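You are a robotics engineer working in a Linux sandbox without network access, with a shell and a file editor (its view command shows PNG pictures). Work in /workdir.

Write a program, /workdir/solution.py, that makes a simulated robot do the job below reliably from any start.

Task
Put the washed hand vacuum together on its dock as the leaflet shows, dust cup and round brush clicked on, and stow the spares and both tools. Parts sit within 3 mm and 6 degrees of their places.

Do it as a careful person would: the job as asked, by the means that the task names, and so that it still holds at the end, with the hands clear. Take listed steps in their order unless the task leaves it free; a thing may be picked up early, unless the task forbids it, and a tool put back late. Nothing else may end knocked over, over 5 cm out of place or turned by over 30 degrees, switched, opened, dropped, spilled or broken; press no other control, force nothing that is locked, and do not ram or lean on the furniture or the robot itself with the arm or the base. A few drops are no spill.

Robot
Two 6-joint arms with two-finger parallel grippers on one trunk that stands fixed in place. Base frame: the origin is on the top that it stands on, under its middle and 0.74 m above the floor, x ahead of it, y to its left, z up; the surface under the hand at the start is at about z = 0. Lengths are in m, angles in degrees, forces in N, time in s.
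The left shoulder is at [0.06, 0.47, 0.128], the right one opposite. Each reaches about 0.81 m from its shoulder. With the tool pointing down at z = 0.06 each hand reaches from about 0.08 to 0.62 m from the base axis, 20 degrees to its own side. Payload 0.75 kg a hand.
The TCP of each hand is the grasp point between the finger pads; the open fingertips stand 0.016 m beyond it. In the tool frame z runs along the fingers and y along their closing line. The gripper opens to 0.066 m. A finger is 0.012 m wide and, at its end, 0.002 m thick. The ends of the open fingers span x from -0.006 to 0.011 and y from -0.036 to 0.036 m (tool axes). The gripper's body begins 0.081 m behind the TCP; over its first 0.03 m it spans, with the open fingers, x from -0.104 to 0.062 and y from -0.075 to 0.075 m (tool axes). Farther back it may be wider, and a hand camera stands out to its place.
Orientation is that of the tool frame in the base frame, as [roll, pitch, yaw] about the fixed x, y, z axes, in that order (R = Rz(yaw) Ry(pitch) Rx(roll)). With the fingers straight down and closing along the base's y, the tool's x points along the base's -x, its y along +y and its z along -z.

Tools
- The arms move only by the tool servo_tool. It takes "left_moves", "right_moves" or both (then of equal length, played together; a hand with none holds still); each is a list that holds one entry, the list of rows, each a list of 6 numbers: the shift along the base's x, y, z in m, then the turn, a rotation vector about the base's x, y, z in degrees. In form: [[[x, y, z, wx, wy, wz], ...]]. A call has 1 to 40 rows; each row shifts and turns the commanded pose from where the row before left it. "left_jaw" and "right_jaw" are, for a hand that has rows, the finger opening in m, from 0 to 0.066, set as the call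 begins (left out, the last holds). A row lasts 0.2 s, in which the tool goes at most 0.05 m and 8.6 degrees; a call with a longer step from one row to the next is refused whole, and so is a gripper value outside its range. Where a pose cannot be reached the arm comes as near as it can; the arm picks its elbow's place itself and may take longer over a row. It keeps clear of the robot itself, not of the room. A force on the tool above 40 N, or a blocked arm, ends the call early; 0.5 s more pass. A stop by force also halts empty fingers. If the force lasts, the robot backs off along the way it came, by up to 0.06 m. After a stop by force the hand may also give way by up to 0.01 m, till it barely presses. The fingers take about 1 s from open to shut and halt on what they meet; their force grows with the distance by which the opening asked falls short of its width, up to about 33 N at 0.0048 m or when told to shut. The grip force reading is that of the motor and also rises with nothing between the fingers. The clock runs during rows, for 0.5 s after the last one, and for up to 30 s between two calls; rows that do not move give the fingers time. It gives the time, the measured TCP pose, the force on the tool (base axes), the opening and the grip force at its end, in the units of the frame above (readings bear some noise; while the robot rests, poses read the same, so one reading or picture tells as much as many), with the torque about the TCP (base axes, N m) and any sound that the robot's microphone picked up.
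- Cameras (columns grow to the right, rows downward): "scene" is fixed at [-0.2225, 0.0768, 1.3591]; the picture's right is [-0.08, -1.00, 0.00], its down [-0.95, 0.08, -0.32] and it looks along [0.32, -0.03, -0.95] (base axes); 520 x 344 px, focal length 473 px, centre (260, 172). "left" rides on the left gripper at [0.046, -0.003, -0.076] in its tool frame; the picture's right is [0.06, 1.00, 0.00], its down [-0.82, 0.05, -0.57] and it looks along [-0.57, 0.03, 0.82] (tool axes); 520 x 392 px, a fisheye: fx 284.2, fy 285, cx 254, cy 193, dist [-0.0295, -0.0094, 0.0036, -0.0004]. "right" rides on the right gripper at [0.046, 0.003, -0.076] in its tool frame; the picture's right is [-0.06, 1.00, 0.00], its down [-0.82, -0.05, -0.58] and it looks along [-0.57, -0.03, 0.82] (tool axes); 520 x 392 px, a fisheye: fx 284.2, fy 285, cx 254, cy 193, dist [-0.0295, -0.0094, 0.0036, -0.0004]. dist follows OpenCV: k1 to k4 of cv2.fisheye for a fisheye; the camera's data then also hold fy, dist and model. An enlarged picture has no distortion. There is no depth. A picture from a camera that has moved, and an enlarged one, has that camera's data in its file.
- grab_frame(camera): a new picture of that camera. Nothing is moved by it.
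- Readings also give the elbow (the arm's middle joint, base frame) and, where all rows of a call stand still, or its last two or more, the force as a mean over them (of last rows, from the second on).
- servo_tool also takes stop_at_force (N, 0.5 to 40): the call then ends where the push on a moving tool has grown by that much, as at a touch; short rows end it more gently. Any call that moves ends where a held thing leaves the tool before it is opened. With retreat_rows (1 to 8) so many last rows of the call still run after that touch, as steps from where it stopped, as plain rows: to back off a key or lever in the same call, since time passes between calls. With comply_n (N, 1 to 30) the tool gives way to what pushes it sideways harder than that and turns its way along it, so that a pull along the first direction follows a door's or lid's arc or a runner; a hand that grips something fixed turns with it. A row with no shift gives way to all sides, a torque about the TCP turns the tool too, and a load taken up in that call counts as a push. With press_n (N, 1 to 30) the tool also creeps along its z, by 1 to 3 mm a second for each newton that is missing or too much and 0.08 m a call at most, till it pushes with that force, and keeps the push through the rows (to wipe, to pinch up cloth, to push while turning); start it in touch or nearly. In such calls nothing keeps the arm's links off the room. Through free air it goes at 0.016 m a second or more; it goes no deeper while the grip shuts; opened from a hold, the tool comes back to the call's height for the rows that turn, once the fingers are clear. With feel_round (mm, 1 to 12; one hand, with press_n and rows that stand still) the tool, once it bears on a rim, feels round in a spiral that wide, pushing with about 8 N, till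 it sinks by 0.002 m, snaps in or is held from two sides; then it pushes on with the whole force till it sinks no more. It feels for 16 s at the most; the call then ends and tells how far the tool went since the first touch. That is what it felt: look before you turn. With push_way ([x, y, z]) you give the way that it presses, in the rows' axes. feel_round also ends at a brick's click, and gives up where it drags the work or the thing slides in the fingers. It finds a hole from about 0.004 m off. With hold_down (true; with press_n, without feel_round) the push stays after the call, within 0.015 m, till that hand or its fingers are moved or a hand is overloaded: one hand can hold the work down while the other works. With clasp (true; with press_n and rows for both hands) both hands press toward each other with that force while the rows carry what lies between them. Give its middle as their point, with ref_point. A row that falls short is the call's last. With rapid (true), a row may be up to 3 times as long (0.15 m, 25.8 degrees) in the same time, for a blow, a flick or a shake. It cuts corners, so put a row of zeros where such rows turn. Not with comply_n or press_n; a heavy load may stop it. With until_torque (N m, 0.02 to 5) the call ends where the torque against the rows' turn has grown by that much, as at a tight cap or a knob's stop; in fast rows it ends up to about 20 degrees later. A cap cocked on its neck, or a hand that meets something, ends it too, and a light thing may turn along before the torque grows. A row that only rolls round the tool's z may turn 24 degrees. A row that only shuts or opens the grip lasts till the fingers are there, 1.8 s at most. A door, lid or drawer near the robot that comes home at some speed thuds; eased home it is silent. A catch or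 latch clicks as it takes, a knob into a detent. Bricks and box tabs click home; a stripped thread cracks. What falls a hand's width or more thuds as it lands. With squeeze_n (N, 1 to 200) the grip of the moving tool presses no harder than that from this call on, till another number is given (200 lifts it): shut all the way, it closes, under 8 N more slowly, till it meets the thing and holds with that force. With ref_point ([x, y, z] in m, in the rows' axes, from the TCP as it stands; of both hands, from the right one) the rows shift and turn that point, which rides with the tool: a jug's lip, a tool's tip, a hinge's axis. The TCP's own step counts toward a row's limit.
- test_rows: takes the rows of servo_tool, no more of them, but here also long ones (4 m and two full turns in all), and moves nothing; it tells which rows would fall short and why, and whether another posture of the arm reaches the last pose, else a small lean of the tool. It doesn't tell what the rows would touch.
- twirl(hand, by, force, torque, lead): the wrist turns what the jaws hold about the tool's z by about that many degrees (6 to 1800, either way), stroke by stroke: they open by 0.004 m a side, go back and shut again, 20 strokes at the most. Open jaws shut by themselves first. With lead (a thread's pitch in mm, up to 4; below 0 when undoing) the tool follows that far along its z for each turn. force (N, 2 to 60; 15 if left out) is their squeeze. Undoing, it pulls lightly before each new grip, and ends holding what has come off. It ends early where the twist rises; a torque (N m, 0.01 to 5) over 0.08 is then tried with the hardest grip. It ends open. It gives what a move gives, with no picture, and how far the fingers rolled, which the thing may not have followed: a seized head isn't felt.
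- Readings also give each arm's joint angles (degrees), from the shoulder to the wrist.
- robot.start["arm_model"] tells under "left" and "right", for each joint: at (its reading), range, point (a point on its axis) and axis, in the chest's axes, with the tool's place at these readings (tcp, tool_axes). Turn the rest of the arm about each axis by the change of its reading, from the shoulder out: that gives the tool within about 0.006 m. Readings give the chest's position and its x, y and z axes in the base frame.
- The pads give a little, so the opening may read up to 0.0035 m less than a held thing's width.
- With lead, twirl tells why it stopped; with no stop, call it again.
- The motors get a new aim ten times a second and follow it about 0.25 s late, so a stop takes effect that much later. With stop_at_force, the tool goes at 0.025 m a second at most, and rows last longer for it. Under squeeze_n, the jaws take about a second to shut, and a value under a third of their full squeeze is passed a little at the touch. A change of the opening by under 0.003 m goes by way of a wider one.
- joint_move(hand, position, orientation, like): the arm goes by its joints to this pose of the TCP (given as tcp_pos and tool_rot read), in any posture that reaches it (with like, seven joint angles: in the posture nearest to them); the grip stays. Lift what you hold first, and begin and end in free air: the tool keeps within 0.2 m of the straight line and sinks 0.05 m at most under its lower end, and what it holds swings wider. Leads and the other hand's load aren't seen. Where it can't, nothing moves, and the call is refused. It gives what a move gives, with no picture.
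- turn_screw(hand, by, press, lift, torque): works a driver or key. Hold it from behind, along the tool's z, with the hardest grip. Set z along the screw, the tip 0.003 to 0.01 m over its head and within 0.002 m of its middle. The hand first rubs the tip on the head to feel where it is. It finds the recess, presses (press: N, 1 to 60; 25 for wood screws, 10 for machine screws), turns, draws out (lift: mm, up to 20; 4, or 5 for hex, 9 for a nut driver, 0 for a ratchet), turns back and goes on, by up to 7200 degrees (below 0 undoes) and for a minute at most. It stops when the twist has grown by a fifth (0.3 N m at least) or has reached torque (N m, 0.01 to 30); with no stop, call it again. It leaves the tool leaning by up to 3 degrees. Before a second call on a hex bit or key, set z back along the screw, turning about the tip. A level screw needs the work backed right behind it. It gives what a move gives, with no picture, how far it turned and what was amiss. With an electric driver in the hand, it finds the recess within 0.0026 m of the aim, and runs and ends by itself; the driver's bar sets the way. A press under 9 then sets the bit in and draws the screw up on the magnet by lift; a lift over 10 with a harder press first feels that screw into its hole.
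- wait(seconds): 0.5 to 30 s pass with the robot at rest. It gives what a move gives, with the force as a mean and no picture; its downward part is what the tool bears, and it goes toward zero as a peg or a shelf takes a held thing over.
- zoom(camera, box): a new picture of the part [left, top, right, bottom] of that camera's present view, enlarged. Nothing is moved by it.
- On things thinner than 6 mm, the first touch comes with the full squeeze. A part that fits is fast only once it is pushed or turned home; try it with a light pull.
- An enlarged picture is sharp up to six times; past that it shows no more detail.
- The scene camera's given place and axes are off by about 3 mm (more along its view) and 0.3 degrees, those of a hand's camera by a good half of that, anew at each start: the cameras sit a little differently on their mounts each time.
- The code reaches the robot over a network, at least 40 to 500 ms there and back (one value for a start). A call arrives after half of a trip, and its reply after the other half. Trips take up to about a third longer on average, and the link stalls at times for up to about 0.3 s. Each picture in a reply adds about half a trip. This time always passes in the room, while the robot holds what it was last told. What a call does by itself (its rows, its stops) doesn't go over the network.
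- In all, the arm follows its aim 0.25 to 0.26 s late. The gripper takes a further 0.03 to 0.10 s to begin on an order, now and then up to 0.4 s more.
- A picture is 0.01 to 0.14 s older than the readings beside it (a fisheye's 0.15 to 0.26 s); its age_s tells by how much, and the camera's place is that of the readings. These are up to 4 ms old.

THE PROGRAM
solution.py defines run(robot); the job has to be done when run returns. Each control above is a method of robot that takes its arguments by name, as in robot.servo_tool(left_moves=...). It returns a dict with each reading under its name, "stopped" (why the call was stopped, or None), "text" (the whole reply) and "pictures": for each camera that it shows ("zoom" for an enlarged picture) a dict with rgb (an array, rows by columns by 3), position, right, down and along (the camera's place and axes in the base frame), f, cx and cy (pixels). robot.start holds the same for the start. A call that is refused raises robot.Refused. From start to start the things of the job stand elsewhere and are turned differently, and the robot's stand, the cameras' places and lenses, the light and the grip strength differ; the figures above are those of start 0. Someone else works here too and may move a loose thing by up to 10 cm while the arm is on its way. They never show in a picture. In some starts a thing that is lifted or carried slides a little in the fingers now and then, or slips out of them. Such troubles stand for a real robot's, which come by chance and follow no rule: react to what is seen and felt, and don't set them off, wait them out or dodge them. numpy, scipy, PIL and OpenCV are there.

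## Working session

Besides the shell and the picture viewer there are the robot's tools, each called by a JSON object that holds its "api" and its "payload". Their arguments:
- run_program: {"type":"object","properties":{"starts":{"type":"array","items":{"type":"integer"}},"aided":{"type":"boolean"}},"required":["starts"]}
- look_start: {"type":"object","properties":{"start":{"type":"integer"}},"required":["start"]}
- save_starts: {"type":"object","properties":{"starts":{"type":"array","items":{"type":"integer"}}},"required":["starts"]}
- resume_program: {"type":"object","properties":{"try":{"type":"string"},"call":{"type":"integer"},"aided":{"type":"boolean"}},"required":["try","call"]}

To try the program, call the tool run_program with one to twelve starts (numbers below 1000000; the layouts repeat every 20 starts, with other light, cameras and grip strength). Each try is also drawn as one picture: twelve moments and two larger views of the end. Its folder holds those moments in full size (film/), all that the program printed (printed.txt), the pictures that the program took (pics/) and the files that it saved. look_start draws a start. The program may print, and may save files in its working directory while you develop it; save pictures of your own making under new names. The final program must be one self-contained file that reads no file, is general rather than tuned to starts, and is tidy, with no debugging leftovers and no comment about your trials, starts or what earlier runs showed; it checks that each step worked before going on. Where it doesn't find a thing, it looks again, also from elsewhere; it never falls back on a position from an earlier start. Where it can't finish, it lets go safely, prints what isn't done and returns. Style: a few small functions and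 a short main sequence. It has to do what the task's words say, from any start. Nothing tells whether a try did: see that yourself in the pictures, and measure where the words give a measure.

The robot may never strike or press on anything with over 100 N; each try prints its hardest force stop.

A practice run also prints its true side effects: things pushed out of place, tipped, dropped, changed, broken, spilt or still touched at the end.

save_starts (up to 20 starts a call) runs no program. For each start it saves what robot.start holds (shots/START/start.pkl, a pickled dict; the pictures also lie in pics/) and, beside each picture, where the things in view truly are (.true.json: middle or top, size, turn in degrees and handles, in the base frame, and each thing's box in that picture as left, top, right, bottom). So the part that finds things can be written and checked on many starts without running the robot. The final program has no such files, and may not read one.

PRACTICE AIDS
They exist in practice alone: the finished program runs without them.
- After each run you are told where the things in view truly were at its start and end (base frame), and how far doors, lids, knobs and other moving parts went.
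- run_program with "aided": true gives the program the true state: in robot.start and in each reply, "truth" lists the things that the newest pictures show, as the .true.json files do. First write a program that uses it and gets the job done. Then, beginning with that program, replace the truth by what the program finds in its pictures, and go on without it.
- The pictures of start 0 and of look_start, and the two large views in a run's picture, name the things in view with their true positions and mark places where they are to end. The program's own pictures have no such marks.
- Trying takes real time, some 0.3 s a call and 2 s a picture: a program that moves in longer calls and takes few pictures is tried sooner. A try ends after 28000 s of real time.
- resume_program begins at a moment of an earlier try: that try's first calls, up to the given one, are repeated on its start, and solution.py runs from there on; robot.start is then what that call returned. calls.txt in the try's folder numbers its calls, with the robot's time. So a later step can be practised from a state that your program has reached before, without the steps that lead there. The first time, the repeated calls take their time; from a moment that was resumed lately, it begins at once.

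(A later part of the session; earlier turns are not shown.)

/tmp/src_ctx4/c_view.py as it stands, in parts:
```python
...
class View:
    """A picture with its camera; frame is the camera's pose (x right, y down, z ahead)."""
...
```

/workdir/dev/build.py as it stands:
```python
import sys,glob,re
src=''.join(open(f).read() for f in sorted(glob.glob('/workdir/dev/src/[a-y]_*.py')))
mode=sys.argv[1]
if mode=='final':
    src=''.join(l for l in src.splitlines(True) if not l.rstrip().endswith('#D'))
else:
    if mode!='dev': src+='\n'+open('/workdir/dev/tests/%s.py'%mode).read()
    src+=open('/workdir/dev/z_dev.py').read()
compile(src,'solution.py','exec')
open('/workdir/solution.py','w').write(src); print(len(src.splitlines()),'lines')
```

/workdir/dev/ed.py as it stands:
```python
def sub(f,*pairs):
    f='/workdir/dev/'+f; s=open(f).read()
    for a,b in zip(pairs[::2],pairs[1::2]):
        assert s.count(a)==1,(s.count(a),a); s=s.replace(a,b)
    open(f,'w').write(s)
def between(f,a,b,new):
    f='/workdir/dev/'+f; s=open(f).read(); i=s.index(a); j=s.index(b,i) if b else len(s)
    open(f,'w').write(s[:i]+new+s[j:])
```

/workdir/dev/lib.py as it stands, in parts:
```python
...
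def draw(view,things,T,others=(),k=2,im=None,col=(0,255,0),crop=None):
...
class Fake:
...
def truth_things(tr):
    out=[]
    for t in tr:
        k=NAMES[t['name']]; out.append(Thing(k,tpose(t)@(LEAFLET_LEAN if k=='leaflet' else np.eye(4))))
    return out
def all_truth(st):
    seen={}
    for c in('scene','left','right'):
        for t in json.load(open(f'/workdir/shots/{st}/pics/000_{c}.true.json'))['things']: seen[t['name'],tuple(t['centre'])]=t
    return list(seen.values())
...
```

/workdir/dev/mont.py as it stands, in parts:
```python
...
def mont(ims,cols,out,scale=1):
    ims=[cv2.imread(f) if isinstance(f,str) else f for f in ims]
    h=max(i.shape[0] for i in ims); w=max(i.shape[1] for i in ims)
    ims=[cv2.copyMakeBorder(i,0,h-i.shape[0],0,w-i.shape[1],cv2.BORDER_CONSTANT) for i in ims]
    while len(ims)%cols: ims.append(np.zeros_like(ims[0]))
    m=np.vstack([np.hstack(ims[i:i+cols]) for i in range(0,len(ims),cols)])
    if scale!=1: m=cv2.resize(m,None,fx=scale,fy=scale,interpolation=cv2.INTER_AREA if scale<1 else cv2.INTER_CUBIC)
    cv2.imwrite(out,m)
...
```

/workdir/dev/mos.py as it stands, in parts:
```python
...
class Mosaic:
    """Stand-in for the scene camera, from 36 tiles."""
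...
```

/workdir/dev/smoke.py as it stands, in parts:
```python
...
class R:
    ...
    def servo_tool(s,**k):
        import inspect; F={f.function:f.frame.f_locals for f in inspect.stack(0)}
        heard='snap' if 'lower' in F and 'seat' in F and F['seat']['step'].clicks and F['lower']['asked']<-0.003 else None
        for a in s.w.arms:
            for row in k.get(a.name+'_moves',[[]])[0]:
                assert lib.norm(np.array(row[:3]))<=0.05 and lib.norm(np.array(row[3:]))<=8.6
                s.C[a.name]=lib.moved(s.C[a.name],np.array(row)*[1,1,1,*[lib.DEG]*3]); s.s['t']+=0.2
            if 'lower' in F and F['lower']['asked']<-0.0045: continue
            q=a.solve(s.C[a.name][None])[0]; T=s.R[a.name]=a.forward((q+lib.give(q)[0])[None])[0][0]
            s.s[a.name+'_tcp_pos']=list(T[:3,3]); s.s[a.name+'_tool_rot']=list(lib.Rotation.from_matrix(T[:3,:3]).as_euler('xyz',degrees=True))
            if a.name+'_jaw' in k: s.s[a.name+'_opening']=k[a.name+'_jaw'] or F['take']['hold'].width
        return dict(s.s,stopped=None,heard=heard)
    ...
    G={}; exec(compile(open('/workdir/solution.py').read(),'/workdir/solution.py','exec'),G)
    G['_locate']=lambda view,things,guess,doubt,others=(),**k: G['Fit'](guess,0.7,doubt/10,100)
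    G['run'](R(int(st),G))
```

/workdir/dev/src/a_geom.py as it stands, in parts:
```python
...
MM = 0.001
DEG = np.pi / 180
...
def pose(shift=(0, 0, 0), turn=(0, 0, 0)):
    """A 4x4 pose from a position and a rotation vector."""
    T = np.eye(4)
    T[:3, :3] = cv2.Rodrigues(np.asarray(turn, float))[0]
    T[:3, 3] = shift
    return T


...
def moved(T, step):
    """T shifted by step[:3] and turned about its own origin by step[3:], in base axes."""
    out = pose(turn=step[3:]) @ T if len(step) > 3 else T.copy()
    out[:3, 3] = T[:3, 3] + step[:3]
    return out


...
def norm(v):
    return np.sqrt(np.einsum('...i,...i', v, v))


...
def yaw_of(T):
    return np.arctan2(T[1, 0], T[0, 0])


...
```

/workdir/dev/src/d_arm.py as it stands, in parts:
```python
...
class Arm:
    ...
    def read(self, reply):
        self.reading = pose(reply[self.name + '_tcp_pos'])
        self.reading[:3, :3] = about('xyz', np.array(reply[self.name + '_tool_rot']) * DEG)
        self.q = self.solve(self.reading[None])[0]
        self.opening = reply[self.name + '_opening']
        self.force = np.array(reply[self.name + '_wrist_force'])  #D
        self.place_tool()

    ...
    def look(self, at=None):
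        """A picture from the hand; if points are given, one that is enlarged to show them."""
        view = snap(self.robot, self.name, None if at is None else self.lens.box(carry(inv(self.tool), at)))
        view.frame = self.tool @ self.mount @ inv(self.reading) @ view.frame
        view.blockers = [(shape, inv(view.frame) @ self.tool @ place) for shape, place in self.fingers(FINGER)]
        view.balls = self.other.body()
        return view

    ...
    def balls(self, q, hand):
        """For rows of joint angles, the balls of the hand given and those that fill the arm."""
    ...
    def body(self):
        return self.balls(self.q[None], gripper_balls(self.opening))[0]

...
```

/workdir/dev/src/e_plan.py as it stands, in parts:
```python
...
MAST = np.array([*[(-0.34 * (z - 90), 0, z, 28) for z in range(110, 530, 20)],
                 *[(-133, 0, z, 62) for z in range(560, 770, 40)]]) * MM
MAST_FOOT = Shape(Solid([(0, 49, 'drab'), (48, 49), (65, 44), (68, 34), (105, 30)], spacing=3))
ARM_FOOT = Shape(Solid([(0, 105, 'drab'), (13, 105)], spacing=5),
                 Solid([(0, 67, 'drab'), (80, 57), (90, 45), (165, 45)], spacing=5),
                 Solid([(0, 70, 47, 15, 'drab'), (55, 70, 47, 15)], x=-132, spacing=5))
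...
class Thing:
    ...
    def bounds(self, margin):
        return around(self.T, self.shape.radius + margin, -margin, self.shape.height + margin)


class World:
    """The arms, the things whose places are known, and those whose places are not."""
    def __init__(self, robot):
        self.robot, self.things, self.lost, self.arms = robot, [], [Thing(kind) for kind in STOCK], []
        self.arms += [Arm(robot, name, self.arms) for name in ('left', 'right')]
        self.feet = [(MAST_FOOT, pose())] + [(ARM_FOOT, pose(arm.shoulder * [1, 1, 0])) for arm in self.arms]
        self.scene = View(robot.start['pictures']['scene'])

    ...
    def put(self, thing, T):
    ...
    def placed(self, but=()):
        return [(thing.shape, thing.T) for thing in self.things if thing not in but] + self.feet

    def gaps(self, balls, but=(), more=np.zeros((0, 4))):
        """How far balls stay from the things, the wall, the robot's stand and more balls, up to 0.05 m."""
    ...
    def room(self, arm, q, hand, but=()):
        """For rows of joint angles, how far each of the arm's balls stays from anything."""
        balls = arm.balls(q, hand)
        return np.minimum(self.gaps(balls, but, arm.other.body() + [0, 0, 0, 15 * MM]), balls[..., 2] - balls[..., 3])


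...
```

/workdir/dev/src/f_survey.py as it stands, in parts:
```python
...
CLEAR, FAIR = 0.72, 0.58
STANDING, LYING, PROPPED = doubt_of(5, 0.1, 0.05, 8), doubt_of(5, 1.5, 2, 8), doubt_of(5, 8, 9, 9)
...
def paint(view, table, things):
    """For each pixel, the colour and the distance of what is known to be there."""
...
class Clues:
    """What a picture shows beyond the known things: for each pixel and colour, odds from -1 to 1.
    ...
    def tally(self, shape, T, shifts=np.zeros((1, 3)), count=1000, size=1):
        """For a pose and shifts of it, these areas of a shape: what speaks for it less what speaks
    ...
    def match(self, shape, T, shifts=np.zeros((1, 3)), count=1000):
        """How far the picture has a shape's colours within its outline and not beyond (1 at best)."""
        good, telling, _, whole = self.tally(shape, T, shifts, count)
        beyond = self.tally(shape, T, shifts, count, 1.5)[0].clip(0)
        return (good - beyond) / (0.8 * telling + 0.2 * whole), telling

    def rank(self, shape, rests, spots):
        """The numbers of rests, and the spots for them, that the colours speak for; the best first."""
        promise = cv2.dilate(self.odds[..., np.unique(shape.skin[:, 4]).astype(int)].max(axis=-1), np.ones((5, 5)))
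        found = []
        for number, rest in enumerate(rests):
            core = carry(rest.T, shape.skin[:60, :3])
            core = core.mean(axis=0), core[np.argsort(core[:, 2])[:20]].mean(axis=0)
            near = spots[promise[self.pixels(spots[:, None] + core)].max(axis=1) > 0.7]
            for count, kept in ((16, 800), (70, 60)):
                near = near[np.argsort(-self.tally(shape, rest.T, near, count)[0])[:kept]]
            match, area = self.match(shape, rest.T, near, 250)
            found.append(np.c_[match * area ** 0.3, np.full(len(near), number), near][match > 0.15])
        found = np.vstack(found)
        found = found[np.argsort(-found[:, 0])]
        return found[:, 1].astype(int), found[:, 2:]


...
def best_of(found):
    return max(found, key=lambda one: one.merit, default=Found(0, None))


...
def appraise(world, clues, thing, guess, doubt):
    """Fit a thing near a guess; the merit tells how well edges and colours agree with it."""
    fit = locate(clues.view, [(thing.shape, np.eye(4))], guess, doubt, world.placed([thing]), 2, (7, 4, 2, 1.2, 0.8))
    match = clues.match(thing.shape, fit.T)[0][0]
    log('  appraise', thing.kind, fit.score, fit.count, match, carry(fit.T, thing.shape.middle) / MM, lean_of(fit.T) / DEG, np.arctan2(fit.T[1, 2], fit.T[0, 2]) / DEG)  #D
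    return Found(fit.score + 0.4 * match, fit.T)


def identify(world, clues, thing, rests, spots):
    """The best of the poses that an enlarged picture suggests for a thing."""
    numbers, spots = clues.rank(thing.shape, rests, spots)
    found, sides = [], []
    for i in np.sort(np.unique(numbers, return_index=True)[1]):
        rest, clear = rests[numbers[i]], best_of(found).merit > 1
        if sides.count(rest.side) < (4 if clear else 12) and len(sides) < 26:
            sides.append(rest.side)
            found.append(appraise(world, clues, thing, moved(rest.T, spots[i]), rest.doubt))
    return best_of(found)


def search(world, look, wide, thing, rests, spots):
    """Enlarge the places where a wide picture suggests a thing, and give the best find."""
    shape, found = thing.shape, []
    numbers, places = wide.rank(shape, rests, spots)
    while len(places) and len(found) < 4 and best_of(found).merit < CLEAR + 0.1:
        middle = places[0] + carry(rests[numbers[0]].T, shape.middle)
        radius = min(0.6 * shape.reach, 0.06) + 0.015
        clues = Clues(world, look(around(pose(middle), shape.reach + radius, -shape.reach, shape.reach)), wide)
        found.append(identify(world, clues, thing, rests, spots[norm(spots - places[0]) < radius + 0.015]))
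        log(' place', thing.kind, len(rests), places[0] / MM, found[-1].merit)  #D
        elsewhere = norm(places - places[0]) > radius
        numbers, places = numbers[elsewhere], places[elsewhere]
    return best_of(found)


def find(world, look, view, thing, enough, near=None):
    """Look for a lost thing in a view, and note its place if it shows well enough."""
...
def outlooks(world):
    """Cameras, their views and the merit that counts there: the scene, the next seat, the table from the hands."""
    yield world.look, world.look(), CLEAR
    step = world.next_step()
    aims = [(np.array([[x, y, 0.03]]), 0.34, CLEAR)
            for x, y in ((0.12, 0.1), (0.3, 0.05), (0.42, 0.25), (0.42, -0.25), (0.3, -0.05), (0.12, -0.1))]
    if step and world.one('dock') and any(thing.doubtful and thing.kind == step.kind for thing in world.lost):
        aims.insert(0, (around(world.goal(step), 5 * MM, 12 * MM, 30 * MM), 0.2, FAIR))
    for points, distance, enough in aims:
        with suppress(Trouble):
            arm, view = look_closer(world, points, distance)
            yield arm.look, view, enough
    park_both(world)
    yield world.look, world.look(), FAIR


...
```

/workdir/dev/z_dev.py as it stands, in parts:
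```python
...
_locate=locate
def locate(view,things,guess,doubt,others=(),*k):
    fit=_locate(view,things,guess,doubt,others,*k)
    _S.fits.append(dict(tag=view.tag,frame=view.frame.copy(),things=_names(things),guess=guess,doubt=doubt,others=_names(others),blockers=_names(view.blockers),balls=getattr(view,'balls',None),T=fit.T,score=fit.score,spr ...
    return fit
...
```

View /tmp/m.png

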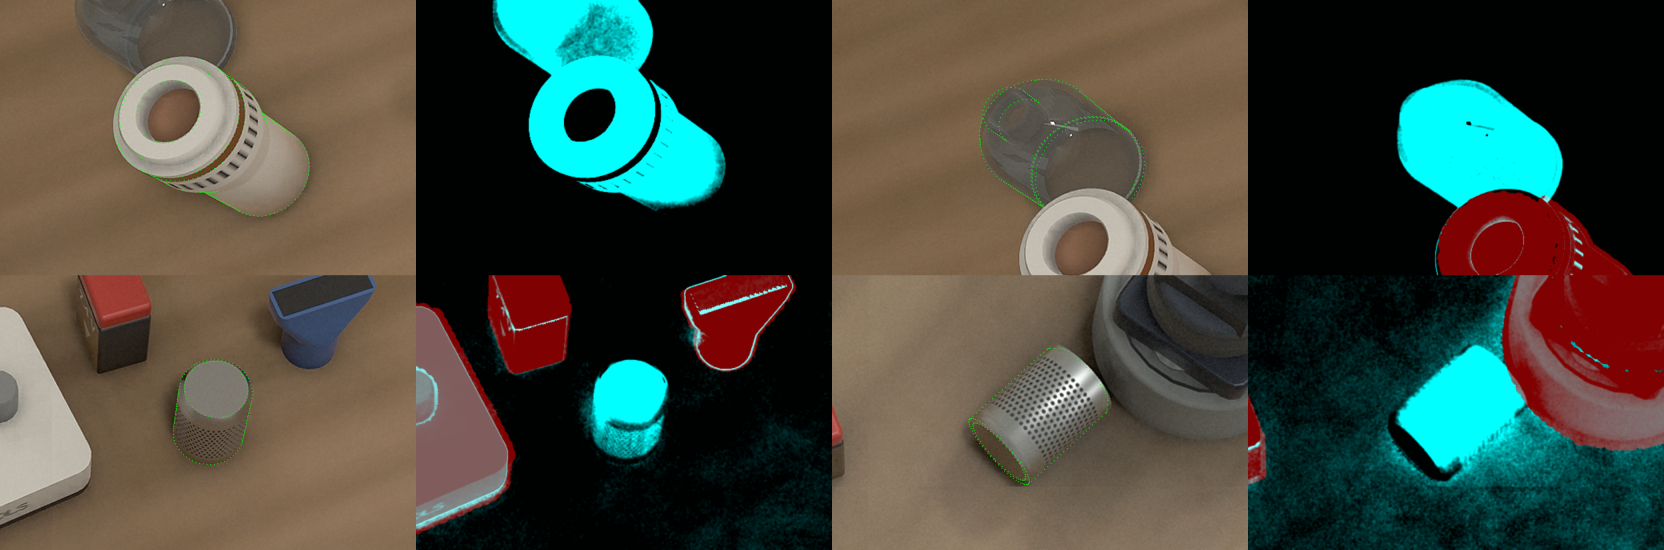

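```bash
cd /workdir/dev; cat /tmp/a.txt | cut -c1-330; python3 - <<'E'
from ed import *
between('src/f_survey.py','    found, sides = [], []','def search',
'''    found, sides = [], []
    while len(numbers) and len(found) < 26:
        rest = rests[numbers[0]]
        if sides.count(rest.side) < (4 if best_of(found).merit > 1 or len(rests) == 1 else 12):
            sides.append(rest.side)
            found.append(appraise(world, clues, thing, moved(rest.T, spots[0]), rest.doubt))
        other = (numbers != numbers[0]) | (norm(spots - spots[0]) > 0.02 + 0.1 * thing.shape.reach)
        numbers, spots = numbers[other], spots[other]
    return best_of(found)


''')
sub('src/f_survey.py','((16, 800), (70, 60))','((16, 800 + 1200 // len(rests)), (70, 60 + 500 // len(rests)))')
E
export OPENBLAS_NUM_THREADS=1; (timeout 550 python3 -u t_find.py after 16:20 16:21 16:22 16:23  > /tmp/a.txt 2>&1 &) ; timeout 550 python3 -u t_find.py after 16:24 16:25 16:26 16:27 16:28 16:49 > /tmp/b.txt 2>&1; sleep 10; cat /tmp/a.txt /tmp/b.txt | sed -E 's/[a-z]{3} (0\.[789]|1\.[0-9])[0-9]\/[0-9.]+ //g'
```

```text
16:20 before | lea 0.82 | doc 1.17 | mot 1.09 | bat 0.9 | uph 1.17 | fil 1.08 | fil 1.06 | dis 1.33 | bru 0.9 | cup 0.82 | cre 1.11 | gua 0.79 lost [] t 21 z 15
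16:20 before lost [] t 3 z 12
16:20 after gua -0.39/1.0 | gua 0.78 lost [] t 11 z 16
16:21 before | lea 0.48 | doc 0.79 | mot 0.4 | bat 1.23 | uph 1.29 | fil 1.04 | fil 0.3 | dis 0.88 | bru 1.2 | cup 0.35 | cre 0.41 | gua 0.47 lost ['leaflet', 'motor', 'filter', 'cup', 'crevice', 'guard'] t 55 z 31
16:21 before 16:24 before | lea 0.98 | doc 1.17 | mot 0.81 | bat 0.83 | uph 1.25 | fil 0.96 | fil 0.99 | dis 1.27 | bru 0.93 | cup 0.89 | cre 1.13 | gua 0.87 lost [] t 20 z 15
16:24 before lost [] t 4 z 12
16:24 after mot -0.35/1.0 fil -0.21/1.0 bru -0.33/1.0 | mot 1.16 0.0 0.0 | fil 1.3 | bru 1.1 lost [] t 13 z 15
16:25 before | lea 1.02 | doc 1.15 | mot 0.99 | bat 1.07 | uph 1.2 | fil 1.0 | fil 1.01 | dis 1.33 | bru 0.98 | cup 0.79 | cre 1.05 | gua 0.86 lost [] t 21 z 13
16:25 before lost [] t 5 z 12
16:25 after dis -0.31/1.0 cre -0.15/1.0 | dis 1.21 | cre 1.09 lost [] t 14 z 14
16:26 before | lea 0.93 | doc 1.13 | mot 1.06 | bat 0.72 | uph 1.27 | fil 1.01 | fil 1.0 | dis 1.17 | bru 0.8 | cup 0.83 | cre 1.01 | gua 0.88 lost [] t 21 z 13
16:26 before lost [] t 3 z 12
16:26 after bat -0.39/1.0 bru -0.11/1.0 gua -0.38/1.0 | bat 0.79 | bru 0.84 | gua 0.83 lost [] t 24 z 16
16:27 before | lea 1.0 | doc 1.21 | mot 0.9 | bat 1.02 | uph 1.26 | fil 1.03 | fil 0.93 | dis 1.21 | bru 1.02 | cup 0.91 | cre 1.09 | gua 0.98 lost [] t 19 z 13
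16:27 before lost [] t 3 z 12
16:27 after cup 0.01/1.0 | cup 0.94 lost [] t 11 z 13
16:28 before | lea 0.95 | doc 1.1 | mot 0.89 | bat 0.85 | uph 1.11 | fil 1.0 | fil 1.03 | dis 1.2 | bru 0.92 | cup 0.91 | cre 1.11 | gua 0.92 lost [] t 18 z 14
16:28 before lost [] t 4 z 12
16:28 after uph -0.37/1.0 cre 0.09/1.0 | uph 1.35 | cre 1.17 lost [] t 18 z 14
16:49 before | lea 1.13 | doc 1.16 | mot 0.99 | bat 0.88 | uph 1.19 | fil 1.02 | fil 1.03 | dis 1.25 | bru 1.04 | cup 0.85 | cre 1.14 | gua 0.98 lost [] t 17 z 12
16:49 before lost [] t 4 z 12
16:49 after uph -0.35/1.0 fil -0.35/1.0 gua -0.35/1.0 | uph 0.98 | fil 1.27 | gua 0.6 0.62 lost ['guard'] t 34 z 17
```

```bash
cd /workdir/dev; cat /tmp/a.txt | cut -c1-300; pkill -f t_find.py; python3 - <<'E'
from mos import *
m=Mosaic('16:21','before'); cv2.imwrite('/tmp/m.png',cv2.resize(m.big[...,::-1],None,fx=0.4,fy=0.4,interpolation=cv2.INTER_AREA)); print(m.full['position'])
for t in all_truth(21): print(t['name'],t['centre'])
E
```

```text
16:20 before | lea 0.82 | doc 1.17 | mot 1.09 | bat 0.9 | uph 1.17 | fil 1.08 | fil 1.06 | dis 1.33 | bru 0.9 | cup 0.82 | cre 1.11 | gua 0.79 lost [] t 21 z 15
16:20 before lea 0.77/1.0 doc 1.17/1.0 mot 1.04/1.0 bat 0.88/1.0 uph 1.13/1.0 fil 1.07/1.0 fil 1.05/1.0 dis 1.31/1.0 bru 0.86/1.0 cup 0.85/1.0 cre 1.03/1.0 gua 0.78/1.0 lost [] t 3 z 12
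16:20 after lea 0.77/1.0 doc 1.17/1.0 mot 1.05/1.0 bat 0.88/1.0 uph 1.14/1.0 fil 1.07/1.0 fil 1.05/1.0 dis 1.32/1.0 bru 0.86/1.0 cup 0.85/1.0 cre 1.05/1.0 gua -0.39/1.0 | gua 0.78 lost [] t 11 z 16
16:21 before | lea 0.48 | doc 0.79 | mot 0.4 | bat 1.23 | uph 1.29 | fil 1.04 | fil 0.3 | dis 0.88 | bru 1.2 | cup 0.35 | cre 0.41 | gua 0.47 lost ['leaflet', 'motor', 'filter', 'cup', 'crevice', 'guard'] t 55 z 31
16:21 before 
[-0.2305  0.6138  0.6174]
charging dock [0.33, 0.05, 0.026]
motor unit [0.186, 0.061, 0.067]
scent disc [0.178, -0.065, 0.006]
pleated filter [0.139, 0.244, 0.028]
mesh guard [0.305, -0.256, 0.026]
spare battery [0.34, -0.167, 0.031]
pleated filter [0.308, 0.364, 0.028]
crevice tool [0.108, 0.022, 0.058]
upholstery tool [0.426, -0.334, 0.03]
dust cup [0.488, 0.221, 0.053]
round dusting brush [0.147, -0.207, 0.028]
leaflet [0.546, -0.066, 0.133]
```

View /tmp/m.png

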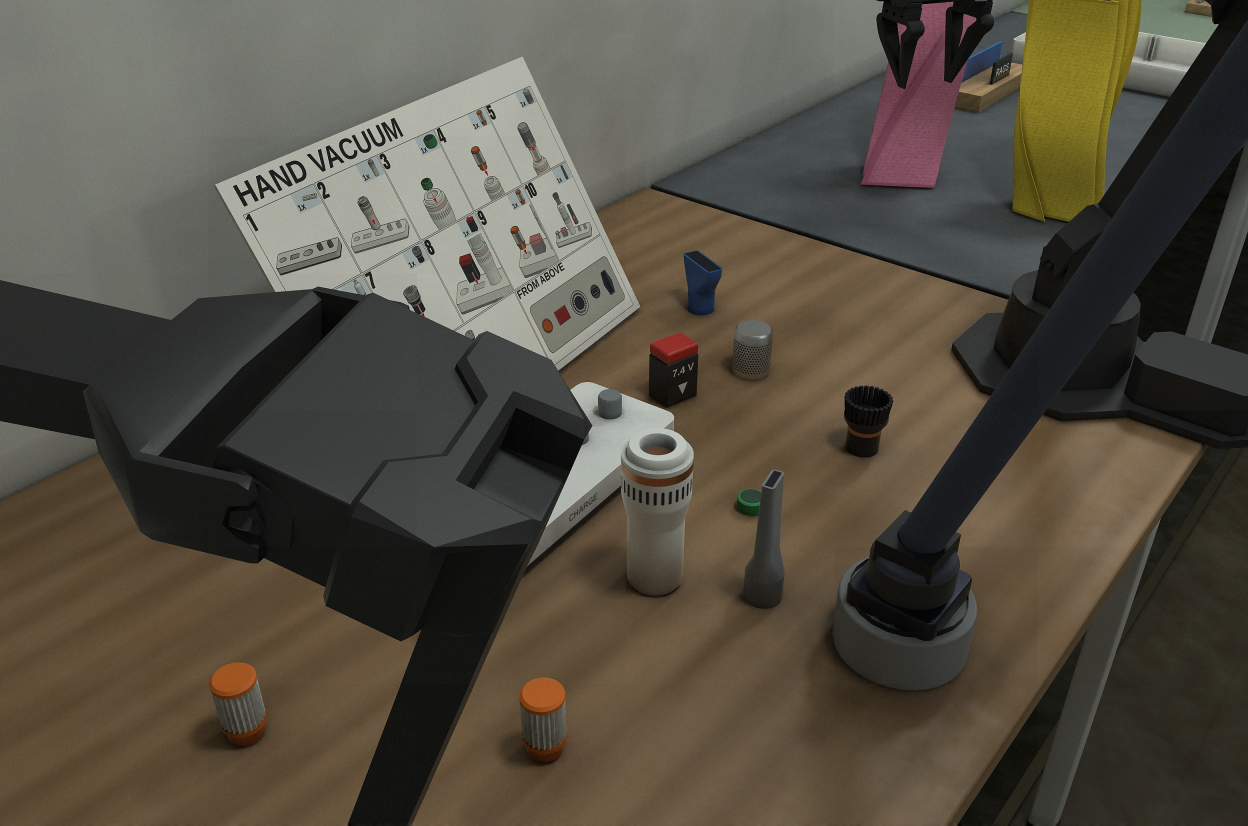

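```bash
cd /workdir/dev; export OPENBLAS_NUM_THREADS=1; cat > /tmp/o.py <<'E'
from mos import *
ims=[]
def one(w,v):
    c=Clues(w,v); ex,d=paint(v,c.table,w.placed())
    im=cv2.resize((255*(v.rgb[...,::-1]/255)**0.7).astype(np.uint8),None,fx=1,fy=1); im[cv2.Canny((ex*19+np.isfinite(d)*7).astype(np.uint8),5,10)>0]=(0,255,0); ims.append(im)
for r in ('16:21','16:22','16:23'):
    m=Mosaic(r,'before'); w=World(m)
    for a in w.arms: a.read(m.servo)
    one(w,w.look())
for st in (6,39,21):
    w=World(Fake(st)); w.scene.balls=np.vstack([MAST,*[a.body() for a in w.arms]]); one(w,w.scene)
mont(ims,3,'/tmp/m.png',1)
for st in [*range(29),*range(30,40),49]: print(st,np.round(Fake(st).start['pictures']['scene']['position'],2),end='; ')
E
PYTHONPATH=. python3 /tmp/o.py
```

```text
Traceback (most recent call last):
  File "/tmp/o.py", line 1, in <module>
    from mos import *
  File "/workdir/dev/mos.py", line 1, in <module>
    from lib import *
  File "/workdir/dev/lib.py", line 2, in <module>
    from util import *
  File "/workdir/dev/util.py", line 1, in <module>
    import json,pickle,numpy as np,cv2,glob,os,sys
ModuleNotFoundError: No module named 'cv2'
```

View /tmp/m.png

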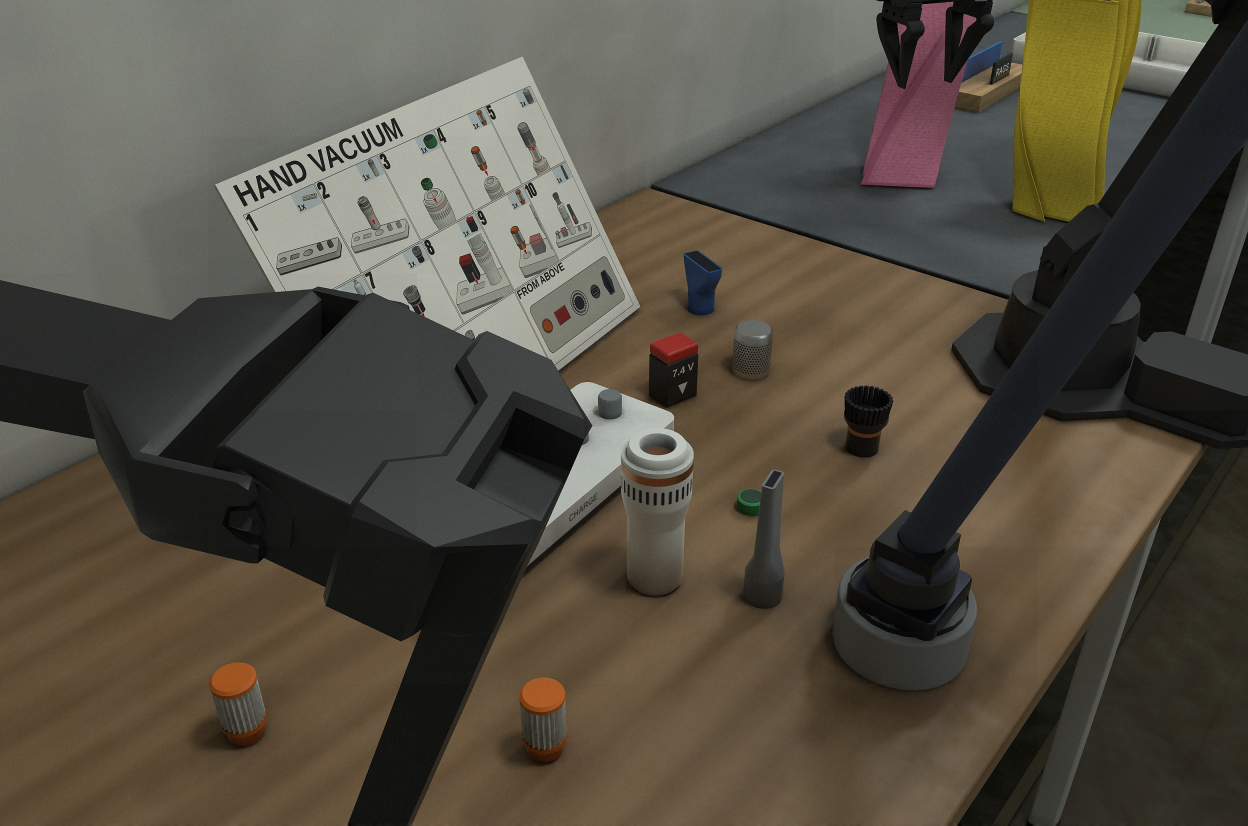

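```bash
cd /workdir/dev; export OPENBLAS_NUM_THREADS=1; python3 - < /tmp/o.py
```

```text
0 [-0.22  0.08  1.36]; 1 [-0.1  -0.62  1.19]; 2 [0.07 0.19 1.06]; 3 [-0.1  -0.4   1.32]; 4 [ 0.05 -0.47  0.85]; 5 [-0.12  0.01  1.29]; 6 [-0.56 -0.74  0.63]; 7 [ 0.06 -0.16  1.1 ]; 8 [-0.26  0.47  1.2 ]; 9 [-0.27 -0.57  0.88]; 10 [-0.19 -0.01  1.04]; 11 [-0.11 -0.22  0.95]; 12 [ 0.03 -0.17  0.97]; 13 [0.05 0.3  1.01]; 14 [0.01 0.06 1.11]; 15 [0.04 0.13 1.08]; 16 [-0.16  0.29  1.33]; 17 [-0.25 -0.03  1.33]; 18 [-0.09  0.12  0.91]; 19 [ 0.1  -0.06  1.07]; 20 [ 0.06 -0.21  1.04]; 21 [-0.23  0.61  0.62]; 22 [ 0.1  -0.04  1.06]; 23 [-0.1  -0.18  1.01]; 24 [-0.09  0.09  1.32]; 25 [-0.09  0.09  0.93]; 26 [ 0.07 -0.05  1.04]; 27 [-0.18  0.26  1.38]; 28 [ 0.11 -0.16  1.08]; 30 [-0.1  -0.13  1.42]; 31 [ 0.05 -0.3   0.97]; 32 [0.02 0.2  1.  ]; 33 [0.11 0.13 1.06]; 34 [-0.04  0.25  1.06]; 35 [-0.05 -0.    1.43]; 36 [0.05 0.19 1.03]; 37 [-0.01  0.    1.04]; 38 [0.05 0.1  0.96]; 39 [-0.53 -1.05  1.22]; 49 [-0.08  0.37  0.97]; 
```

View /tmp/m.png

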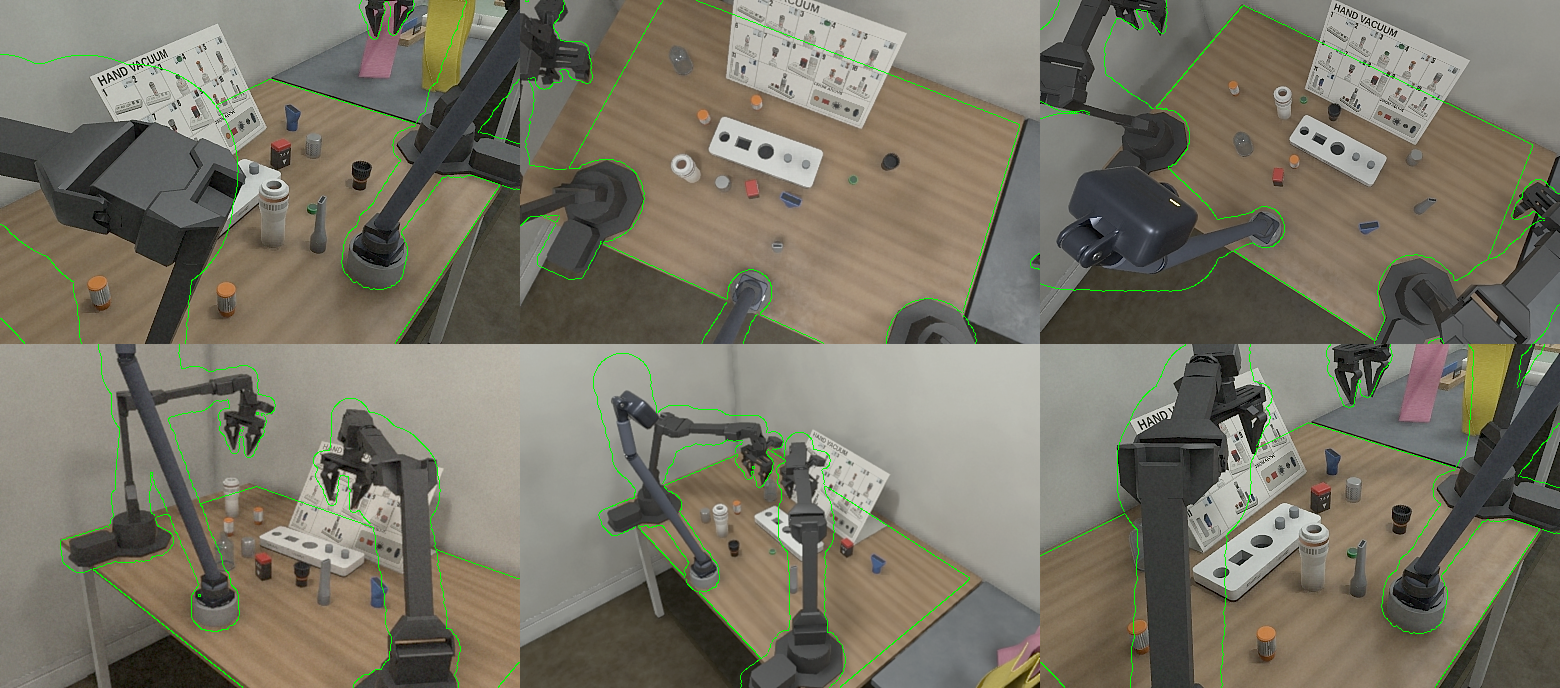

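```bash
cd /workdir/dev; export OPENBLAS_NUM_THREADS=1; timeout 500 python3 - <<'E'
from mos import *
import lib,time
np.set_printoptions(precision=0,suppress=True); View.tag=None
m=Mosaic('16:21','before'); w=World(m)
for a in w.arms: a.read(m.servo)
def lg(*a):
    if 'appraise' not in a[0] or a[2]+0.4*a[4]>0.42: print(' '.join('%.2f'%x if isinstance(x,(float,np.floating)) else str(x) for x in a))
lib.log=lg
v=w.look(); t=w.lost[0]; find(w,w.look,v,t,FAIR)
tr=[t for t in truth_things(all_truth(21)) if t.kind=='leaflet'][0]; print(tr.middle/MM,yaw_of(tr.T)/DEG)
wide=Clues(w,v); c=Clues(w,w.look(tr.bounds(0.02)),wide); mer,T=appraise(w,c,tr,tr.T,4*STANDING); print(mer,yaw_of(T)/DEG,wide.match(tr.shape,T),wide.tally(tr.shape,T),wide.tally(tr.shape,T,size=1.5))
w.put(t,T)
ims=[draw(c.view,[(tr.shape,np.eye(4))],T,[]),cv2.resize(np.dstack([wide.odds[...,12]*127+128]*2+[np.isfinite(wide.depth)*128]).astype(np.uint8),None,fx=2,fy=2)]
mont(ims,2,'/tmp/m.png',0.7)
for t in list(w.lost): find(w,w.look,v,t,CLEAR)
E
```

```text
  appraise leaflet 0.31 145 0.33 [352.  43. 132.] 62.02 -167.34
  appraise leaflet 0.32 143 0.35 [350.  44. 132.] 62.02 -167.19
 place leaflet 15 [368. -52.   0.] 0.45
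  appraise leaflet 0.30 167 0.32 [439. -73. 132.] 62.01 -155.10
  appraise leaflet 0.31 159 0.39 [ 514. -109.  132.] 62.04 -162.09
  appraise leaflet 0.32 159 0.40 [ 511. -105.  132.] 62.04 -162.63
 place leaflet 15 [ 480. -116.    0.] 0.48
 place leaflet 15 [ 560. -212.    0.] 0.39
  appraise leaflet 0.31 145 0.33 [352.  43. 132.] 62.02 -167.34
  appraise leaflet 0.31 143 0.36 [350.  45. 132.] 62.02 -167.38
  appraise leaflet 0.35 126 0.21 [291. 109. 132.] 61.99 -171.31
 place leaflet 15 [368.  36.   0.] 0.46
FIND leaflet None [0.48] [ 511. -105.  132.] 62.04 -72.64 
[521. -69. 132.] -83.0
  appraise leaflet 0.39 103 0.37 [527. -74. 132.] 61.97 -175.03
0.5350194879964996 -85.02327024219056 (array([0.]), array([92.])) [[ 79.]
 [ 92.]
 [251.]
 [688.]] [[  3.]
 [116.]
 [296.]
 [684.]]
  appraise dock 0.28 377 0.36 [397. -58.  26.] 0.00 125.55
  appraise dock 0.24 382 0.47 [378. -42.  26.] 0.00 85.93
  appraise dock 0.52 373 0.67 [326.  47.  26.] 0.01 -57.95
  appraise dock 0.23 354 0.69 [327.  43.  26.] 0.00 164.18
  appraise dock 0.29 401 0.46 [327.  23.  26.] 0.01 23.76
  appraise dock 0.24 377 0.47 [377. -37.  26.] 0.00 89.13
  appraise dock 0.29 374 0.36 [395. -47.  26.] 0.00 40.70
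 place dock 60 [372. -44.   0.] 0.79
  appraise dock 0.52 373 0.67 [326.  47.  26.] 0.01 -22.27
  appraise dock 0.52 378 0.67 [326.  47.  26.] 0.01 -6.48
  appraise dock 0.52 373 0.67 [326.  47.  26.] 0.01 -17.05
  appraise dock 0.53 372 0.67 [326.  47.  26.] 0.00 -27.25
  appraise dock 0.20 329 0.56 [353.  19.  26.] 0.00 91.41
  appraise dock 0.25 361 0.68 [323.  45.  26.] 0.00 157.53
  appraise dock 0.53 373 0.67 [326.  47.  26.] 0.01 -55.57
  appraise dock 0.21 370 0.58 [323.  33.  26.] 0.00 96.49
  appraise dock 0.22 338 0.57 [339.  30.  26.] 0.00 -88.79
  appraise dock 0.24 338 0.51 [365.   7.  26.] 0.00 1.71
  appraise dock 0.27 435 0.51 [302.  45.  26.] 0.00 -54.57
  appraise dock 0.27 435 0.51 [302.  46.  26.] 0.00 -25.50
 place dock 60 [312.  40.   0.] 0.79
  appraise dock 0.24 379 0.50 [385. -46.  26.] 0.00 -47.08
  appraise dock 0.24 384 0.47 [378. -43.  26.] 0.00 58.56
  appraise dock 0.23 377 0.47 [377. -37.  26.] 0.00 85.10
  appraise dock 0.24 380 0.47 [378. -42.  26.] 0.00 84.48
 place dock 60 [300. -80.   0.] 0.44
  appraise dock 0.21 359 0.53 [407. -67.  26.] 0.00 -72.53
  appraise dock 0.24 379 0.50 [385. -46.  26.] 0.00 -75.03
  appraise dock 0.29 374 0.36 [395. -47.  26.] 0.00 41.01
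  appraise dock 0.28 377 0.37 [397. -56.  26.] 0.00 158.07
  appraise dock 0.28 378 0.38 [397. -56.  26.] 0.00 149.71
 place dock 60 [ 420. -104.    0.] 0.44
FIND dock None [0.79] [326.  47.  26.] 0.00 -85.82 
  appraise motor 0.65 348 0.52 [183.  60.  66.] 0.02 130.19
 place motor 1 [184.  60.   0.] 0.86
FIND motor None [0.86] [183.  60.  66.] 0.02 -0.51 
  appraise battery 0.87 160 0.90 [ 335. -169.   31.] 0.01 160.86
  appraise battery 0.56 160 0.70 [ 331. -163.   31.] 0.01 -149.48
  appraise battery 0.87 160 0.90 [ 335. -169.   31.] 0.01 159.78
  appraise battery 0.87 160 0.90 [ 335. -169.   31.] 0.01 157.10
 place battery 12 [ 336. -168.    0.] 1.23
FIND battery None [1.23] [ 335. -169.   31.] 0.01 75.73 
  appraise upholstery 0.91 228 0.93 [ 421. -338.   30.] 0.01 -169.76
  appraise upholstery 0.91 228 0.93 [ 421. -338.   30.] 0.02 -172.45
  appraise upholstery 0.91 228 0.93 [ 421. -338.   30.] 0.01 -167.82
  appraise upholstery 0.91 228 0.93 [ 421. -338.   30.] 0.02 -178.60
 place upholstery 12 [ 424. -344.    0.] 1.29
FIND upholstery None [1.29] [ 421. -338.   30.] 0.01 67.03 
  appraise filter 0.77 153 0.67 [136. 243.  28.] 0.01 156.34
 place filter 1 [136. 240.   0.] 1.04
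FIND filter None [1.04] [136. 243.  28.] 0.01 -0.21 
 place filter 1 [ 308. -272.    0.] 0.30
 place filter 1 [ 288. -244.    0.] 0.34
FIND filter None [0.34] [ 315. -286.   28.] 0.00 1.12 
  appraise disc 0.61 79 0.69 [174. -67.   6.] 0.00 95.87
 place disc 1 [176. -68.   0.] 0.88
FIND disc None [0.88] [174. -67.   6.] 0.00 -0.39 
  appraise brush 0.83 163 0.94 [ 142. -208.   28.] 0.00 3.12
 place brush 1 [ 140. -204.    0.] 1.20
FIND brush None [1.2] [ 142. -208.   28.] 0.00 2.83 
 place cup 1 [ 304. -280.    0.] 0
FIND cup None [0.0] 
  appraise crevice 0.84 195 0.94 [104.  21.  58.] 0.01 -131.85
  appraise crevice 0.84 195 0.94 [104.  21.  58.] 0.01 -128.42
  appraise crevice 0.55 194 0.85 [104.  21.  58.] 0.02 -154.24
  appraise crevice 0.54 194 0.85 [104.  21.  58.] 0.02 -161.21
 place crevice 12 [104.  20.   0.] 1.22
FIND crevice None [1.22] [104.  21.  58.] 0.01 102.46 
  appraise guard 0.63 144 0.77 [ 300. -258.   26.] 0.00 46.58
  appraise guard 0.28 144 0.55 [ 314. -283.   26.] 0.00 20.64
  appraise guard 0.63 144 0.77 [ 300. -258.   26.] 0.00 -9.79
 place guard 1 [ 304. -264.    0.] 0.94
FIND guard None [0.94] [ 300. -258.   26.] 0.00 -1.13 
```

View /tmp/m.png

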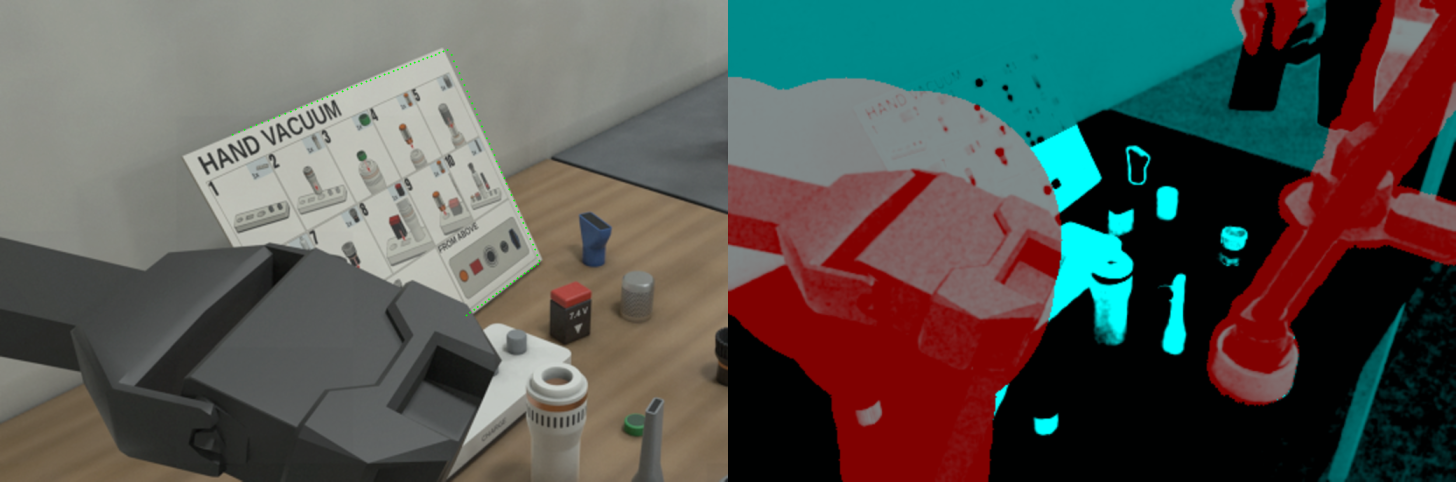

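```bash
cd /workdir/dev; python3 - <<'E'
from ed import *
sub('src/f_survey.py','''            yield arm.look, view, enough
''','''            if enough == CLEAR:
                yield world.look, world.look(), CLEAR
            yield arm.look, view, enough
''')
sub('smoke.py',"'seat' in F and F['seat']['step'].clicks","'insert' in F and F['insert']['step'].clicks","F['take']['hold']","F['grasp']['hold']",
"others=(),**k: G['Fit'](guess,0.7,doubt/10,100)","others=(),*k: G['Fit'](guess,0.7,doubt/10,100)\n    T=G['truth_things'](lib.all_truth(st))\n    def find(w,look,view,t,e,near=None):\n        x=[x for x in T if x.kind==t.kind]\n        if x: T.remove(x[0]); w.put(t,x[0].T)\n        elif t.T is not None: w.put(t,t.T)\n    G['find']=find; G['check_place']=lambda *a:None")
E
python3 build.py dev; export OPENBLAS_NUM_THREADS=1; time timeout 500 python3 smoke.py 0 5; grep -E "=====|staged|TROUBLE" /tmp/smoke/log.txt
```

```text
1757 lines
orld, rounds = World(robot), []
                    ~~~~~^^^^^^^
  File "/workdir/solution.py", line 749, in __init__
    self.arms += [Arm(robot, name, self.arms) for name in ('left', 'right')]
                  ~~~^^^^^^^^^^^^^^^^^^^^^^^^
  File "/workdir/solution.py", line 496, in __init__
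    self.mount = self.find_mount(self.lens)
                 ~~~~~~~~~~~~~~~^^^^^^^^^^^
  File "/workdir/solution.py", line 522, in find_mount
    fit = locate(view, self.fingers(FINGER_END), self.reading, doubt_of(2, 2, 0.15, 0.15), tries=2)
TypeError: locate() got an unexpected keyword argument 'tries'

calls 0 sim 0 real 0 cpu 1
orld, rounds = World(robot), []
                    ~~~~~^^^^^^^
  File "/workdir/solution.py", line 749, in __init__
    self.arms += [Arm(robot, name, self.arms) for name in ('left', 'right')]
                  ~~~^^^^^^^^^^^^^^^^^^^^^^^^
  File "/workdir/solution.py", line 496, in __init__
    self.mount = self.find_mount(self.lens)
                 ~~~~~~~~~~~~~~~^^^^^^^^^^^
  File "/workdir/solution.py", line 522, in find_mount
    fit = locate(view, self.fingers(FINGER_END), self.reading, doubt_of(2, 2, 0.15, 0.15), tries=2)
TypeError: locate() got an unexpected keyword argument 'tries'

calls 0 sim 0 real 0 cpu 1
real	0m1.304s
user	0m0.874s
sys	0m0.099s
```

```bash
cd /workdir/dev; python3 - <<'E'
from ed import *
sub('z_dev.py','others=(),*k):\n    fit=_locate(view,things,guess,doubt,others,*k)','others=(),*k,**kw):\n    fit=_locate(view,things,guess,doubt,others,*k,**kw)')
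sub('smoke.py','others=(),*k:','others=(),*k,**kw:')
E
python3 build.py dev; export OPENBLAS_NUM_THREADS=1; time timeout 500 python3 smoke.py 0 5; grep -E "=====|staged|TROUBLE" /tmp/smoke/log.txt
```

```text
1757 lines
Setback: the motor is out of reach.
Setback: the motor is out of reach.
Setback: the motor is out of reach.
Setback: the motor is out of reach.
Setback: the motor is out of reach.
Setback: the motor is out of reach.
Setback: the motor is out of reach.
Setback: the motor is out of reach.
Setback: the motor is out of reach.
Setback: the motor is out of reach.
Setback: the motor is out of reach.
Setback: the motor is out of reach.
Setback: the motor is out of reach.
Setback: the motor is out of reach.
Not done: motor unit, scent disc, filter, mesh guard, dust cup, round brush, spare battery, spare filter, crevice tool, upholstery tool
calls 17 sim 6 real 8 cpu 8
Setback: the motor is out of reach.
Setback: the motor is out of reach.
Setback: the motor is out of reach.
Setback: the motor is out of reach.
Setback: the motor is out of reach.
Setback: the motor is out of reach.
Setback: the motor is out of reach.
Setback: the motor is out of reach.
Setback: the motor is out of reach.
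Setback: the motor is out of reach.
Setback: the motor is out of reach.
Setback: the motor is out of reach.
Setback: the motor is out of reach.
Setback: the motor is out of reach.
Not done: motor unit, scent disc, filter, mesh guard, dust cup, round brush, spare battery, spare filter, crevice tool, upholstery tool
calls 17 sim 7 real 7 cpu 15
4 t7 ===== motor inf left 0.05 0.00
4 t7 TROUBLE the motor is out of reach
5 t7 ===== motor inf left 0.05 0.00
5 t7 TROUBLE the motor is out of reach
6 t7 ===== motor inf left 0.05 0.00
6 t7 TROUBLE the motor is out of reach
7 t7 ===== motor inf left 0.05 0.00
7 t7 TROUBLE the motor is out of reach
8 t7 ===== motor inf left 0.05 0.00
8 t7 TROUBLE the motor is out of reach
9 t7 ===== motor inf left 0.05 0.00
9 t7 TROUBLE the motor is out of reach
10 t7 ===== motor inf left 0.05 0.00
10 t7 TROUBLE the motor is out of reach
11 t7 ===== motor inf left 0.05 0.00
11 t7 TROUBLE the motor is out of reach
12 t7 ===== motor inf left 0.05 0.00
12 t7 TROUBLE the motor is out of reach
13 t7 ===== motor inf left 0.05 0.00
13 t7 TROUBLE the motor is out of reach
14 t7 ===== motor inf left 0.05 0.00
14 t7 TROUBLE the motor is out of reach
15 t7 ===== motor inf left 0.05 0.00
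15 t7 TROUBLE the motor is out of reach
16 t7 ===== motor inf left 0.05 0.00
16 t7 TROUBLE the motor is out of reach
17 t7 ===== motor inf left 0.05 0.00
17 t7 TROUBLE the motor is out of reach
real	0m15.624s
user	0m14.299s
sys	0m0.386s
```

```bash
cd /workdir/dev; python3 - <<'E'
from ed import *
sub('src/e_plan.py',
"""        self.feet = [(MAST_FOOT, pose())] + [(ARM_FOOT, pose(arm.shoulder * [1, 1, 0])) for arm in self.arms]
""","",
"""        return [(thing.shape, thing.T) for thing in self.things if thing not in but] + self.feet
""","""        \"\"\"Shapes and poses of all that stands on the table, the robot's feet included.\"\"\"
        feet = [(ARM_FOOT, pose(arm.shoulder * [1, 1, 0])) for arm in self.arms if arm not in but]
        return [(thing.shape, thing.T) for thing in self.things if thing not in but] + feet + [(MAST_FOOT, pose())]
""",
"""        return np.minimum(self.gaps(balls, but, arm.other.body() + [0, 0, 0, 15 * MM]), balls[..., 2] - balls[..., 3])
""","""        gaps = self.gaps(balls, [arm, *but], arm.other.body() + [0, 0, 0, 15 * MM])
        return np.minimum(gaps, balls[..., 2] - balls[..., 3])
""")
E
python3 build.py dev; export OPENBLAS_NUM_THREADS=1; time timeout 500 python3 smoke.py 0 5 | uniq -c; grep -E "=====|staged|TROUBLE" /tmp/smoke/log.txt | head -30
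```

```text
1759 lines
     14 Setback: the motor does not go in.
      1 Not done: motor unit, scent disc, filter, mesh guard, dust cup, round brush, spare battery, spare filter, crevice tool, upholstery tool
      1 calls 3290 sim 2102 real 35 cpu 34
     14 Setback: the motor does not go in.
      1 Not done: motor unit, scent disc, filter, mesh guard, dust cup, round brush, spare battery, spare filter, crevice tool, upholstery tool
      1 calls 2753 sim 1938 real 35 cpu 67
4 t7 ===== motor 0.00 left 0.05 10.00
223 t129 TROUBLE the motor does not go in
239 t154 ===== motor 0.03 left 0.05 10.00
418 t267 TROUBLE the motor does not go in
432 t293 ===== motor 0.03 left 0.05 10.00
611 t405 TROUBLE the motor does not go in
625 t430 ===== motor 0.03 left 0.05 10.00
804 t542 TROUBLE the motor does not go in
818 t568 ===== motor 0.03 left 0.05 10.00
997 t680 TROUBLE the motor does not go in
1011 t705 ===== motor 0.03 left 0.05 10.00
1190 t817 TROUBLE the motor does not go in
1204 t843 ===== motor 0.03 left 0.05 10.00
1383 t955 TROUBLE the motor does not go in
1397 t981 ===== motor 0.03 left 0.05 10.00
1576 t1093 TROUBLE the motor does not go in
1590 t1118 ===== motor 0.03 left 0.05 10.00
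1769 t1230 TROUBLE the motor does not go in
1783 t1256 ===== motor 0.03 left 0.05 10.00
1962 t1368 TROUBLE the motor does not go in
1976 t1393 ===== motor 0.03 left 0.05 10.00
2155 t1505 TROUBLE the motor does not go in
2169 t1531 ===== motor 0.03 left 0.05 10.00
2348 t1643 TROUBLE the motor does not go in
2362 t1669 ===== motor 0.03 left 0.05 10.00
2541 t1781 TROUBLE the motor does not go in
2555 t1806 ===== motor 0.03 left 0.05 10.00
2734 t1918 TROUBLE the motor does not go in
real	1m10.696s
user	1m5.566s
sys	0m2.116s
```

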